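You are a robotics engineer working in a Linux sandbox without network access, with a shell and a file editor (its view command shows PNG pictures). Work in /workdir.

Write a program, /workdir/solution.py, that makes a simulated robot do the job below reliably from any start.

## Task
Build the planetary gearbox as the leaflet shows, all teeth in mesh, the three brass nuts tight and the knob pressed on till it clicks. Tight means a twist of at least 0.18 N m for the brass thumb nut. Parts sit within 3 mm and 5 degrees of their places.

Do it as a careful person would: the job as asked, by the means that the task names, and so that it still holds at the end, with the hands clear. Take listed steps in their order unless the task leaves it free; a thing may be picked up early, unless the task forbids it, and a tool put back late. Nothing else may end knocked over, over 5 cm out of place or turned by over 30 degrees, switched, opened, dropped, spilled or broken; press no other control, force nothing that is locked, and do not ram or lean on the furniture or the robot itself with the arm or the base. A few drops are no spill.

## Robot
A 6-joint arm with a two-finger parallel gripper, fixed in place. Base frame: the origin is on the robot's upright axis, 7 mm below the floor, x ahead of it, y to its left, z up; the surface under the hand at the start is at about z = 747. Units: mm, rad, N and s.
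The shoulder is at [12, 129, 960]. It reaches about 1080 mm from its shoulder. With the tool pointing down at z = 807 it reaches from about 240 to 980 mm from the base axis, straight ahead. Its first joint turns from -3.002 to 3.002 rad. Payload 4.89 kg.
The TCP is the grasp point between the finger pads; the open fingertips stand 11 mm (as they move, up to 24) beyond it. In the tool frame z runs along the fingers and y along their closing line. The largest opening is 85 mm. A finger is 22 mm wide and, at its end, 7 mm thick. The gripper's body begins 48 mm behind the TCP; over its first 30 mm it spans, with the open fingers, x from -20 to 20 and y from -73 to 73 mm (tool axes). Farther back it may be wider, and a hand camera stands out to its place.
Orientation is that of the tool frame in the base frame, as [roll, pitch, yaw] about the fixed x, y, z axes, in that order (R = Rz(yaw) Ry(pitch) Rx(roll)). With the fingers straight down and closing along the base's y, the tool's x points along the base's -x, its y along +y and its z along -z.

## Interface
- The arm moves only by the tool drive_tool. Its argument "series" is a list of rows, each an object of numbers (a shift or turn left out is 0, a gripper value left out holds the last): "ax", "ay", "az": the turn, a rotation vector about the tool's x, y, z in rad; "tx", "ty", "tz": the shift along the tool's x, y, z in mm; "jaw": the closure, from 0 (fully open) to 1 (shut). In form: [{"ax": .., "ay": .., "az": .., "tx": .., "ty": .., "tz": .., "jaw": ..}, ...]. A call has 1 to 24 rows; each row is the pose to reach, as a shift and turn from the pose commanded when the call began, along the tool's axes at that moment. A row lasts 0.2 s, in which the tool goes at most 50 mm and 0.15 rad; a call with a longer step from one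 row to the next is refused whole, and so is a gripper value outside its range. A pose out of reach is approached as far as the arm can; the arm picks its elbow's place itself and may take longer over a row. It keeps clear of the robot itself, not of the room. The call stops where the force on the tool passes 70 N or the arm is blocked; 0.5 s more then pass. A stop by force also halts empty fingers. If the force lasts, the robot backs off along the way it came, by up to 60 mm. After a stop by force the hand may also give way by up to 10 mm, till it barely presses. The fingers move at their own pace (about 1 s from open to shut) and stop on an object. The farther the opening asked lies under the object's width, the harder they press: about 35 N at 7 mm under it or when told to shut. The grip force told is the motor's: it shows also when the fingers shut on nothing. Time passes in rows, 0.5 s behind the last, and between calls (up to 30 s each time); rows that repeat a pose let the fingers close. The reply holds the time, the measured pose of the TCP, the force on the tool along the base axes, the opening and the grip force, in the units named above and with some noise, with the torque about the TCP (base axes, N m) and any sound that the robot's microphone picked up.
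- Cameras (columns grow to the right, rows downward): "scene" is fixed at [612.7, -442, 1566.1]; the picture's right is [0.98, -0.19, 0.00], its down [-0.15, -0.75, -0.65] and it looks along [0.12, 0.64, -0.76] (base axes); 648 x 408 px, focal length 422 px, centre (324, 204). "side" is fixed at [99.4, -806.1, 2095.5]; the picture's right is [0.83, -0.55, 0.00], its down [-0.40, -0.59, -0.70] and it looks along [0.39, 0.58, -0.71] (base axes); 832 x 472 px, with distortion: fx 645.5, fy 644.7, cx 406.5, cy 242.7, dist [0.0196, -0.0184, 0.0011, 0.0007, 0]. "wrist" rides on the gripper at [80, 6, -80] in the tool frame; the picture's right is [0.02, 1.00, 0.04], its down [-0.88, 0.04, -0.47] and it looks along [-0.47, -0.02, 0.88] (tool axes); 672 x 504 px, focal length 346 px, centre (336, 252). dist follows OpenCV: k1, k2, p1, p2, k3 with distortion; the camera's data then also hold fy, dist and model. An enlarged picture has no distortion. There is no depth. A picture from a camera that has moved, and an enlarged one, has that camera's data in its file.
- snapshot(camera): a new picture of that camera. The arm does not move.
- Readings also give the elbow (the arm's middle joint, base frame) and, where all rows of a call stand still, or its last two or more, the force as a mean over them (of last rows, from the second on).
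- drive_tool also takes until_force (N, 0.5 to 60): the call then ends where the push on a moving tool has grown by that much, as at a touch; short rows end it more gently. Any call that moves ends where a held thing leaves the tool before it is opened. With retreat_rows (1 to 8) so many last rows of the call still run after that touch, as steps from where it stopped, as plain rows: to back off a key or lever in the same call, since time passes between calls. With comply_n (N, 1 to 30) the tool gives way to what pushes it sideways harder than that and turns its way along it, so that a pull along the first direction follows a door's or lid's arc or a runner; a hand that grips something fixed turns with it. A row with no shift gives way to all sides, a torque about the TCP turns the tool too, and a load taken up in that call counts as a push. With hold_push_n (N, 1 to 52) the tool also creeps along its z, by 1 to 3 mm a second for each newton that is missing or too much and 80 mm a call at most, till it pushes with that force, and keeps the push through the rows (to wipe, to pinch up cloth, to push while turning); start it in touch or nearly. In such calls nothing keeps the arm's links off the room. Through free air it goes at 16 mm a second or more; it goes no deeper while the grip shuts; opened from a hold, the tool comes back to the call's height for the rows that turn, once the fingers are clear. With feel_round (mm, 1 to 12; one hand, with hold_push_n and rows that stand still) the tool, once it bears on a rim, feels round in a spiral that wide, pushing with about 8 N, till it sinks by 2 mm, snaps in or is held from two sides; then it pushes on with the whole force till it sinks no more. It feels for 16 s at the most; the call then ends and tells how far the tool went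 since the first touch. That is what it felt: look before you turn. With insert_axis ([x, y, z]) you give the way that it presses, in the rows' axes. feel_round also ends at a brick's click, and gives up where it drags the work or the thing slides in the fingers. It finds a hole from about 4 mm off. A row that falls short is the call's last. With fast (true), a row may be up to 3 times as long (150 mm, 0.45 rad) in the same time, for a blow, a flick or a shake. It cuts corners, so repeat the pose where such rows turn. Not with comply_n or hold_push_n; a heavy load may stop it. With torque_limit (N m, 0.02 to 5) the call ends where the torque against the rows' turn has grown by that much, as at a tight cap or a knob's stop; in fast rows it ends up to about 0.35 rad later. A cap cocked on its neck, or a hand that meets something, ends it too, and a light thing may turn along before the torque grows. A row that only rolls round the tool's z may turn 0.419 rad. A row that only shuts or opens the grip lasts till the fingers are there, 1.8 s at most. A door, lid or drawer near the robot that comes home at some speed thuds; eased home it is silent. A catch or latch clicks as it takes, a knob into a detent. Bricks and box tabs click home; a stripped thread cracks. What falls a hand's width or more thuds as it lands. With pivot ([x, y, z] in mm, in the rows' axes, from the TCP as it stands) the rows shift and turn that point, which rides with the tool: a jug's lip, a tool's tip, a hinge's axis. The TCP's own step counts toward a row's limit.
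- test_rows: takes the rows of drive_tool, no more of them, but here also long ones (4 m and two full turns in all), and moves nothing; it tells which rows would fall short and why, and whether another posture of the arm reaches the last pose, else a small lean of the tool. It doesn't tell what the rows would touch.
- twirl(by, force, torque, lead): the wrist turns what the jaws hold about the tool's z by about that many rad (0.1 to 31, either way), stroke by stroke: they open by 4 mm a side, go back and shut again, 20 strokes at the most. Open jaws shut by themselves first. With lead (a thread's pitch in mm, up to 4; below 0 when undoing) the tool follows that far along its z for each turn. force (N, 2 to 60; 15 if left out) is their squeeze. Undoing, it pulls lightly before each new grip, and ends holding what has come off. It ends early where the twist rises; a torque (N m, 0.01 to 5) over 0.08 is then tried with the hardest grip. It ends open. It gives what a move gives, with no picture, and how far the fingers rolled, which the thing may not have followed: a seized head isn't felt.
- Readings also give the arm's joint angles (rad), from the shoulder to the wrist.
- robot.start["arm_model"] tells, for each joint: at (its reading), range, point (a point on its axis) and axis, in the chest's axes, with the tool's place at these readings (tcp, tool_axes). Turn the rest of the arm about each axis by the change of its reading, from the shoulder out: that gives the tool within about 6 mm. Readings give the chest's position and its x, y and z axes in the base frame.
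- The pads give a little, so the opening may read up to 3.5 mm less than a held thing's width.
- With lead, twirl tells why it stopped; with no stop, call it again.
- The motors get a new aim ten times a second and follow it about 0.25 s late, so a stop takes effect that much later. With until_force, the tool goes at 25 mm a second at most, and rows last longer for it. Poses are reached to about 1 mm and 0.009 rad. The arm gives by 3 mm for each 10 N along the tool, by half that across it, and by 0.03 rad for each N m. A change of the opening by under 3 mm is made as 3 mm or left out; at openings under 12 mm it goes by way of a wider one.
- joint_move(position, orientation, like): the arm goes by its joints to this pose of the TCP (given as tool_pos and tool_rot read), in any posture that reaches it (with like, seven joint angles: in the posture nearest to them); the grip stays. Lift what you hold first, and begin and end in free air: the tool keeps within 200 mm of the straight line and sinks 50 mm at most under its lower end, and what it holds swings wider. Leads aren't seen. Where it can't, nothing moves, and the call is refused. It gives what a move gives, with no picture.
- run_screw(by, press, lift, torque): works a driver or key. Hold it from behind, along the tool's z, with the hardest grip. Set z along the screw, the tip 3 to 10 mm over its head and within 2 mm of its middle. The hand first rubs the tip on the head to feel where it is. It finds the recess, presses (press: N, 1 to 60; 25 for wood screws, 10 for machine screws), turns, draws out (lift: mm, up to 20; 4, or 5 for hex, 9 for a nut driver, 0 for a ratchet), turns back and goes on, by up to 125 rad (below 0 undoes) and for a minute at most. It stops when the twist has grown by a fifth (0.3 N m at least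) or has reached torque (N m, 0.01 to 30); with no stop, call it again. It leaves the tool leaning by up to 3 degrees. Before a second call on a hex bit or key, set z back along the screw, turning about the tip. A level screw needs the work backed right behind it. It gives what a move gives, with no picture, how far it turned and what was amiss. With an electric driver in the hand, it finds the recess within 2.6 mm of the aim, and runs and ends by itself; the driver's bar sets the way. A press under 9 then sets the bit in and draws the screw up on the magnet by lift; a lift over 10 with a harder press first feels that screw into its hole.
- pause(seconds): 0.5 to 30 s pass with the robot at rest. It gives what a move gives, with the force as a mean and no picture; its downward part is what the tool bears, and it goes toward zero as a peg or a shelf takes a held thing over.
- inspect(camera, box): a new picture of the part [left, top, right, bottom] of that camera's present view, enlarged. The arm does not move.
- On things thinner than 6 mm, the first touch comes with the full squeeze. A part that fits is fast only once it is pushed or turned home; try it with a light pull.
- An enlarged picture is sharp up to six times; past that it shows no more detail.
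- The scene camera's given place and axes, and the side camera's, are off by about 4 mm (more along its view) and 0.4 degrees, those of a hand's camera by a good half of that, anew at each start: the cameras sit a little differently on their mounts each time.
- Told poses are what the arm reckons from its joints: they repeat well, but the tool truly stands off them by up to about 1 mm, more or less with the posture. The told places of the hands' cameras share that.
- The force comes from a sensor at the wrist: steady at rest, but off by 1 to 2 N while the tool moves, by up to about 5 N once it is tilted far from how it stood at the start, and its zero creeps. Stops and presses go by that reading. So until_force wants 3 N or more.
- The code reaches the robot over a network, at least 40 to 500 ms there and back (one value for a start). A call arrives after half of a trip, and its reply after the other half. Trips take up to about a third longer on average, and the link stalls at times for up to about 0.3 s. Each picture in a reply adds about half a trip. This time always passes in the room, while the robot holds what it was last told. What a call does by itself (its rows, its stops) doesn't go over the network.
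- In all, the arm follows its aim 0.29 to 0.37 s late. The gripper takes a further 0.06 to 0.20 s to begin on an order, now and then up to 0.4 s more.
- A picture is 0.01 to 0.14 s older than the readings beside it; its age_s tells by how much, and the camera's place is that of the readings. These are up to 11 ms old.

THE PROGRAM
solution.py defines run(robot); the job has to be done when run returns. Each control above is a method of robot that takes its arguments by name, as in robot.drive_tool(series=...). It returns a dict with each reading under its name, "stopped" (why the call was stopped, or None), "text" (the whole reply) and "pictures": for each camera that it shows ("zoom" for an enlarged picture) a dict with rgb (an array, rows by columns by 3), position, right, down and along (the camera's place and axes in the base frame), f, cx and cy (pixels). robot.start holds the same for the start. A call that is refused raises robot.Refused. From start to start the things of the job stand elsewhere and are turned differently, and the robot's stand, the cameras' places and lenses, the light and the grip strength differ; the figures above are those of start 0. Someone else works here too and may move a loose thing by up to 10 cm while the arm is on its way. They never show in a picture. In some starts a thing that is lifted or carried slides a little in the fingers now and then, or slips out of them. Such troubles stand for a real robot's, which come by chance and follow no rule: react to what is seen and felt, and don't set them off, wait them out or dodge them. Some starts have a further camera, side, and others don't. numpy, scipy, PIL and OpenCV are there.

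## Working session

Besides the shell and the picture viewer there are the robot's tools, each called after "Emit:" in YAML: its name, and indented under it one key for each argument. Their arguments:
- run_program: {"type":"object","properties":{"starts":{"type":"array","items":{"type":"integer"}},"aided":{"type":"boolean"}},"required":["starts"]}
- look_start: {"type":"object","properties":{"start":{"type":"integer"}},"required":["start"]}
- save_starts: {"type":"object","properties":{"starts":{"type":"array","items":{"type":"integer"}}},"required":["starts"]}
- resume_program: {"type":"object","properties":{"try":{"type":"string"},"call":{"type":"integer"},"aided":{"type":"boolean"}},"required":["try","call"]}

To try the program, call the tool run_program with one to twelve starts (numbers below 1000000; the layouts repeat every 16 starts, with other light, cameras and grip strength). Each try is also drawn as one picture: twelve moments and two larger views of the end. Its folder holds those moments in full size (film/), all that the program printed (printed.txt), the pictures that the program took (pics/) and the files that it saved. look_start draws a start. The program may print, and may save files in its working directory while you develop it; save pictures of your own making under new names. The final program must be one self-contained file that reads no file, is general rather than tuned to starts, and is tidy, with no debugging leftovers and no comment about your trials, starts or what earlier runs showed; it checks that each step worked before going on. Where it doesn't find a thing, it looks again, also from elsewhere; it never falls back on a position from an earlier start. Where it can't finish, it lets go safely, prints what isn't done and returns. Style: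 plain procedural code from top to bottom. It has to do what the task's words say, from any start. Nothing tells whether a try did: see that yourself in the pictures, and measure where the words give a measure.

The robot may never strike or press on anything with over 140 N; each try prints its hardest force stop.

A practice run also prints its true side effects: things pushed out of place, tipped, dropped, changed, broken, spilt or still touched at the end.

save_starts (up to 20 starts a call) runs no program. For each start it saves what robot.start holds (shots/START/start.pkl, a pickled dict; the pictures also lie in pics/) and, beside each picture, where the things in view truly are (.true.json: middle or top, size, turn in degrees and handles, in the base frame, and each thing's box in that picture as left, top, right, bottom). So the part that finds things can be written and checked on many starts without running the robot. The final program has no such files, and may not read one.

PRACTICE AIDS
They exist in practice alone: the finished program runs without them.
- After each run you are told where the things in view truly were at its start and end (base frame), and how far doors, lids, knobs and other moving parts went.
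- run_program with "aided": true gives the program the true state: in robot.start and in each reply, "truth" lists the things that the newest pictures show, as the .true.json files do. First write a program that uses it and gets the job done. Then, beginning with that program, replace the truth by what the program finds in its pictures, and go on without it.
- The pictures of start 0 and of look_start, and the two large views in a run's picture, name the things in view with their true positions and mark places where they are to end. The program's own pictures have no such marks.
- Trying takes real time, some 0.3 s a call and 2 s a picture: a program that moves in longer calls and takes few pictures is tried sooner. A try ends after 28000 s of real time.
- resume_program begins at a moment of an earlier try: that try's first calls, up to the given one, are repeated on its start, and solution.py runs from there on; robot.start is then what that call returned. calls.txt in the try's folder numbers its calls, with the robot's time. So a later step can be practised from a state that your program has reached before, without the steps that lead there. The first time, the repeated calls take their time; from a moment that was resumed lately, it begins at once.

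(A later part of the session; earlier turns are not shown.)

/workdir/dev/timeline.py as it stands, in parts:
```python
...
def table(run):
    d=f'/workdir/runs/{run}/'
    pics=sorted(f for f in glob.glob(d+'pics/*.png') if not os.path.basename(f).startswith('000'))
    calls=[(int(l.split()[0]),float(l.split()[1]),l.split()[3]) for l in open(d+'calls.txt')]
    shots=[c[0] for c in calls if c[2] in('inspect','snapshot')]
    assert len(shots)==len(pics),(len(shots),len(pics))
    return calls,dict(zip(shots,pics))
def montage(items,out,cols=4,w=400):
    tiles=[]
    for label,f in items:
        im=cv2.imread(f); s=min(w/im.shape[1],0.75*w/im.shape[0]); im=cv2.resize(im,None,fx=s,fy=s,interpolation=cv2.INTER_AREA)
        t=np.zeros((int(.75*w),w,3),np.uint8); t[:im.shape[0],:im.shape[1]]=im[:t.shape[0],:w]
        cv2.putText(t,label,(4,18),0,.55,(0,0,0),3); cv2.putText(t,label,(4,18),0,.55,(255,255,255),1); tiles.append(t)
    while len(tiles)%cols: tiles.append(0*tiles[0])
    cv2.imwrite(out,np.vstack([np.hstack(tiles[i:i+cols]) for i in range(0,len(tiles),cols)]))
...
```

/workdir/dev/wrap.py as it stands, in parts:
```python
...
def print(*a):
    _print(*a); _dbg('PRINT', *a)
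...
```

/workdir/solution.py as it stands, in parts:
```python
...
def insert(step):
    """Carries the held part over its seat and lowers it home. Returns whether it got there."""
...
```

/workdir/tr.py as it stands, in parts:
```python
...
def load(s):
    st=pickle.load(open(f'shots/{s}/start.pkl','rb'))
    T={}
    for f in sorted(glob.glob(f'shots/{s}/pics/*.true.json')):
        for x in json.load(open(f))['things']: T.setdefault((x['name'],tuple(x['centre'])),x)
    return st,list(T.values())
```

```bash
cd /workdir; cmp solution.py old/solution_v8.py && cmp solution.py runs/031_start5000/solution.py && echo same
for r in runs/031_start50*; do echo -n "$(basename $r): "; awk '$4=="snapshot"{printf "S%s ",$1} $4=="twirl"{printf "t%s ",$1}' $r/calls.txt; echo; done
python3 - <<'E'
import sys; sys.path.insert(0,'/workdir/dev')
from timeline import *
# true end values: base xy+yaw, ring yaw, sun yaw, planets (x,y,yaw)
T={5000:((700,155,-1),-27,-15,[(665,137,124),(701,195,124),(734,135,75)]),
5001:((811,17,-85),-68,-99,[(789,49,-56),(794,-18,136),(849,21,160)]),
5002:((768,119,-96),-139,-84,[(743,85,127),(810,114,-16),(751,158,153)]),
5003:((676,265,102),-104,-3,[(704,233,155),(690,304,60),(635,256,-157)]),
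5004:((848,64,-156),-30,-160,[(807,68,9),(865,26,-158),(873,97,-87)]),
5005:((733,172,152),8,-170,[(772,174,164),(714,138,140),(712,205,-28)]),
5006:((680,28,-76),-100,146,[(669,-11,5),(720,38,-163),(652,57,-139)]),
5007:((773,65,-164),-91,-43,[(784,28,-146),(800,93,70),(736,74,-98)]),
5008:((781,184,-166),-93,74,[(791,147,165),(745,195,20),(808,211,-171)]),
5009:((812,226,11),-159,-68,[(804,269,20),(853,212,-100),(780,198,-148)]),
5010:((771,107,-82),-99,-127,[(747,137,-123),(809,112,-28),(757,71,-28)]),
5011:((631,152,-178),-98,37,[(633,114,172),(664,172,100),(599,169,-116)])}
w=lambda a,p=360:(a+p/2)%p-p/2
for s,(b,r,su,P) in T.items():
    o=[]
    for x,y,p in P:
        d=np.degrees(np.arctan2(y-b[1],x-b[0])); d=d-w(d-b[2],30)
        o.append((round(w(15*(p-d)-42*(r-d)-180)/15,1),round(w(15*(p-d)+12*(su-d))/15,1)))
    print(s,[(float(a),float(c)) for a,c in o])
items=[]
for s in T:
    im=cv2.imread(f'/workdir/runs/031_start{s}/film.png')[600:,690:1230]; cv2.imwrite(f'/workdir/tmp/e{s}.png',im)
    c,p=table(f'031_start{s}'); ns=sorted(p)
    items.append((str(s),p[ns[-3]]))
montage(items,'/workdir/tmp/m.png',4,380)
E
```

```text
same
031_start5000: S2 S14 S28 S32 S34 S36 S38 S41 S43 S45 S48 S51 S53 S55 S57 S59 t232 t234 t277 t279 t323 t325 
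031_start5001: S2 S17 S27 S31 S33 S36 S39 S44 S49 t198 t207 t254 t259 t328 t334 
031_start5002: S2 S14 S26 S31 S34 t211 t213 t215 t267 t269 t274 t333 t337 t344 S386 
031_start5003: S2 S4 S6 S18 S29 S32 S36 S172 t209 t213 t216 t263 t265 t267 t310 t313 t315 
031_start5004: S2 S14 S25 S29 S31 S56 S72 t274 t276 t278 t321 t324 t328 t369 t373 t375 
031_start5005: S2 S4 S6 S8 S22 S36 S39 S41 S108 t241 t244 t246 t285 t287 t289 t333 t335 t339 
031_start5006: S2 S14 S25 t189 t198 t232 t238 S252 t277 t286 t336 t340 
031_start5007: S2 S17 t185 t192 t195 t244 t248 t256 t308 t311 t316 
031_start5008: S2 S14 S27 S31 S34 S166 t245 t252 t260 t302 t304 t324 t326 t331 t387 t396 t398 
031_start5009: S2 S4 S6 S8 S20 S29 S34 S43 t232 t234 t280 t284 t328 t333 
031_start5010: S2 S16 S28 S30 S33 t201 t210 t217 t260 t268 t274 t325 t334 t343 
031_start5011: S2 S16 S29 S32 S35 t201 t205 t209 t259 t264 t270 t310 t312 t321 
5000 [(11.8, -0.2), (11.8, -0.2), (10.8, -1.2)]
5001 [(11.4, -0.2), (11.4, -0.2), (11.4, -0.2)]
5002 [(-10.6, -1.4), (-9.6, -0.4), (-8.6, 0.6)]
5003 [(11.8, -1.0), (-11.2, 0.0), (11.8, -1.0)]
5004 [(10.2, -0.2), (11.2, 0.8), (10.2, -0.2)]
5005 [(-10.8, 0.4), (-10.8, 0.4), (-10.8, 0.4)]
5006 [(10.2, 0.6), (10.2, 0.6), (10.2, 0.6)]
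5007 [(11.6, 0.8), (11.6, 0.8), (11.6, 0.8)]
5008 [(-11.4, 1.0), (11.6, 0.0), (-11.4, 1.0)]
5009 [(11.0, -0.2), (11.0, -0.2), (11.0, -0.2)]
5010 [(-11.4, 1.0), (11.6, 0.0), (11.6, 0.0)]
5011 [(-12.0, 0.0), (-12.0, -0.0), (-12.0, 0.0)]
```

View /workdir/tmp/m.png

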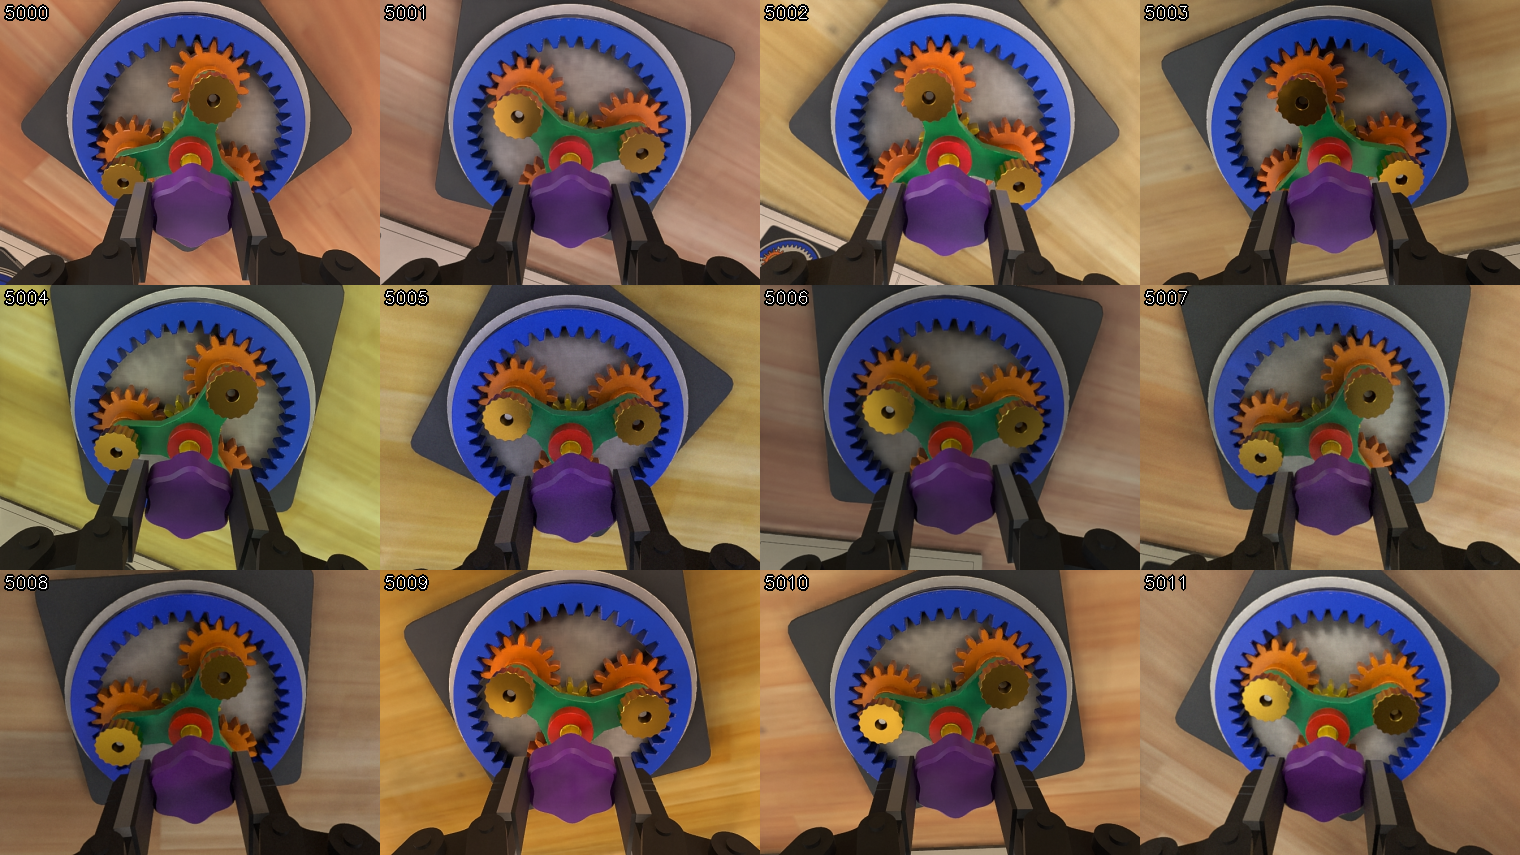

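```bash
cd /workdir && for a in "5002 368 392" "5003 155 178" "5004 43 90" "5005 92 114" "5006 240 258" "5008 148 172" "5008 296 360"; do set -- $a; echo "== $1"; python3 dev/timeline.py 031_start$1 $2 $3; done
python3 - <<'E'
import sys; sys.path.insert(0,'/workdir/dev')
from timeline import *
items=[]
for s,n in ((5002,386),(5003,172),(5004,56),(5004,72),(5005,108),(5006,252),(5008,166)):
    c,p=table(f'031_start{s}')
    z=lambda m: json.load(open(p[m][:-3]+'json'))['position'][2]
    prev=max(m for m in p if m<n and z(m)<z(n)-75)
    items+=[(f'{s} #{prev}',p[prev]),(f'{s} #{n}',p[n])]
montage(items,'/workdir/tmp/m.png',4,340)
E
```

```text
== 5002
.......[375i 667,75,928].[377i 567,-21,934].[379i 571,-22,863]..[382i 695,106,929].[384i 566,-20,933].[386s 567,-21,989][387i 567,-21,989].[389i 652,0,934].[391i 677,52,863].
== 5003
[155i 614,275,927].[157i 429,26,932].[159i 463,7,854]..[162i 599,238,926].[164i 430,25,932].[166i 472,-49,962].[168i 476,96,961].[170i 430,24,962].[172s 430,25,987][173i 430,25,987].[175i 517,-4,932].[177i 550,-26,854].
== 5004
[43i 773,52,926].[45i 724,267,936].[47i 694,318,865]....[52i 693,318,872]...[56s 718,232,991][57i 718,232,991].[59i 772,52,931].[61i 720,246,936].[63i 693,298,865]....[68i 693,298,872]...[72s 720,216,991][73i 721,216,991].[75i 772,51,931].[77i 731,207,936].[79i 705,261,865]....[84i 706,261,871].[86i 760,109,926][87i 760,109,926]...
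== 5005
.[93i 609,-19,871]..[96i 652,155,931][97i 652,155,931][98i 652,155,931].[100i 609,-23,936].[102i 648,-100,966].[104i 660,47,966].[106i 608,-22,966].[108s 608,-22,990][109i 608,-22,990].[111i 650,12,936].[113i 651,10,871].
== 5006
.[241i 641,32,928].[243i 794,218,933].[245i 793,223,864]..[248i 602,24,929].[250i 794,220,934].[252s 795,219,988][253i 795,219,988].[255i 791,268,933].[257i 792,263,863].
== 5008
...[151i 729,191,943][152i 729,191,942][153i 729,191,943].[155i 541,484,948].[157i 546,479,883]....[162i 547,480,891]...[166s 620,286,1004][167i 620,286,1004].[169i 703,166,944][170i 702,166,944][171i 703,166,944].
== 5008
......[302 twirl].[304 twirl]..[307i 710,133,943].[309i 787,-164,949].[311i 790,-157,877]....[316i 790,-157,884].[318i 729,193,940][319i 729,193,940]....[324 twirl].[326 twirl]....[331 twirl].............................
```

View /workdir/tmp/m.png

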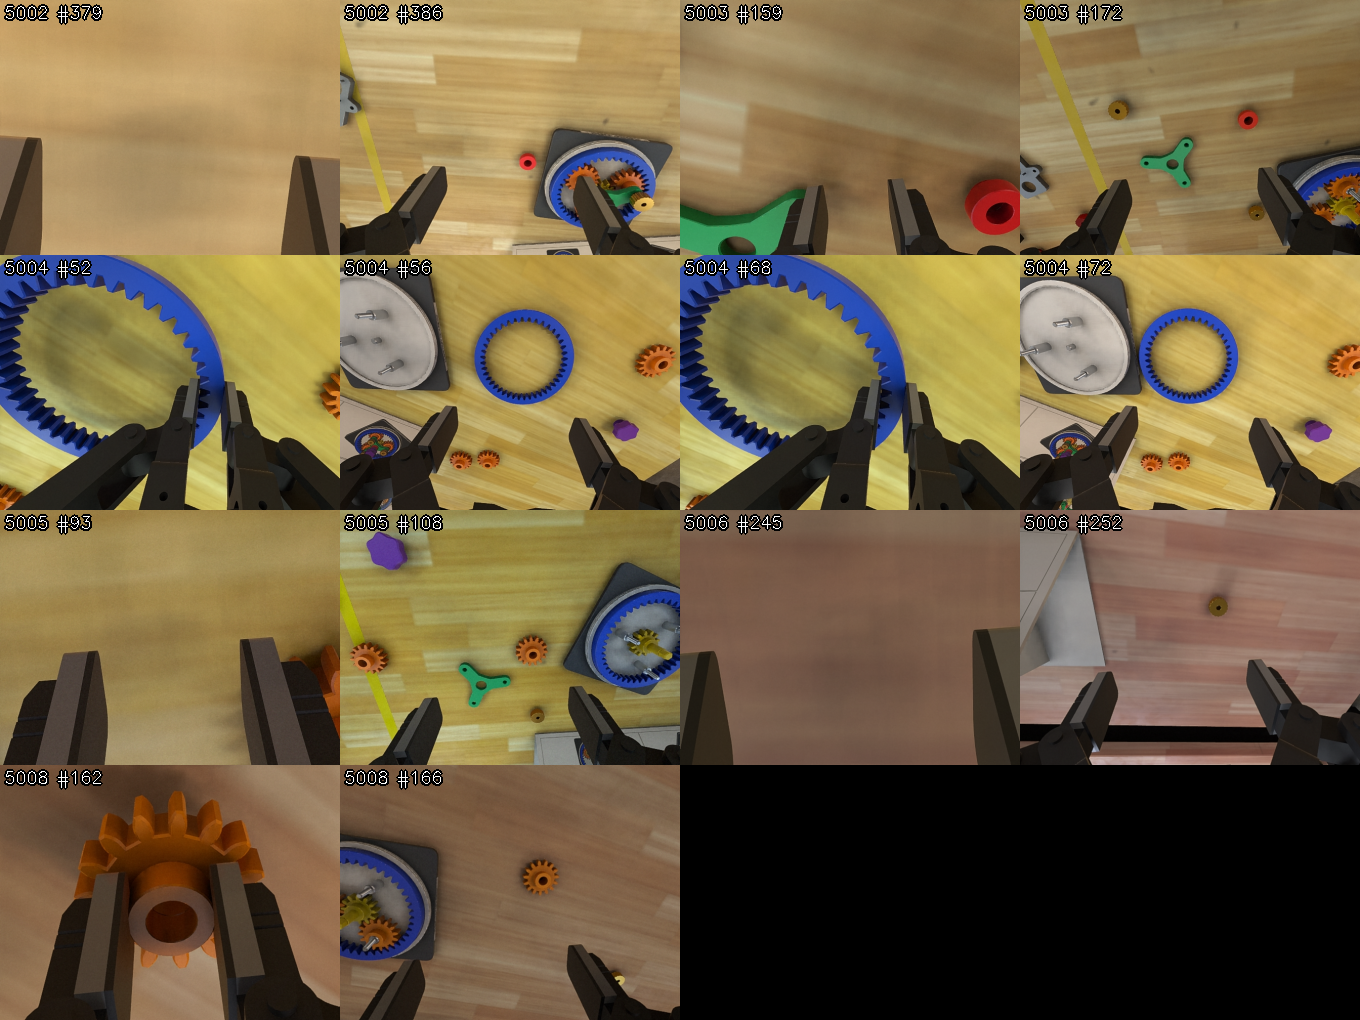

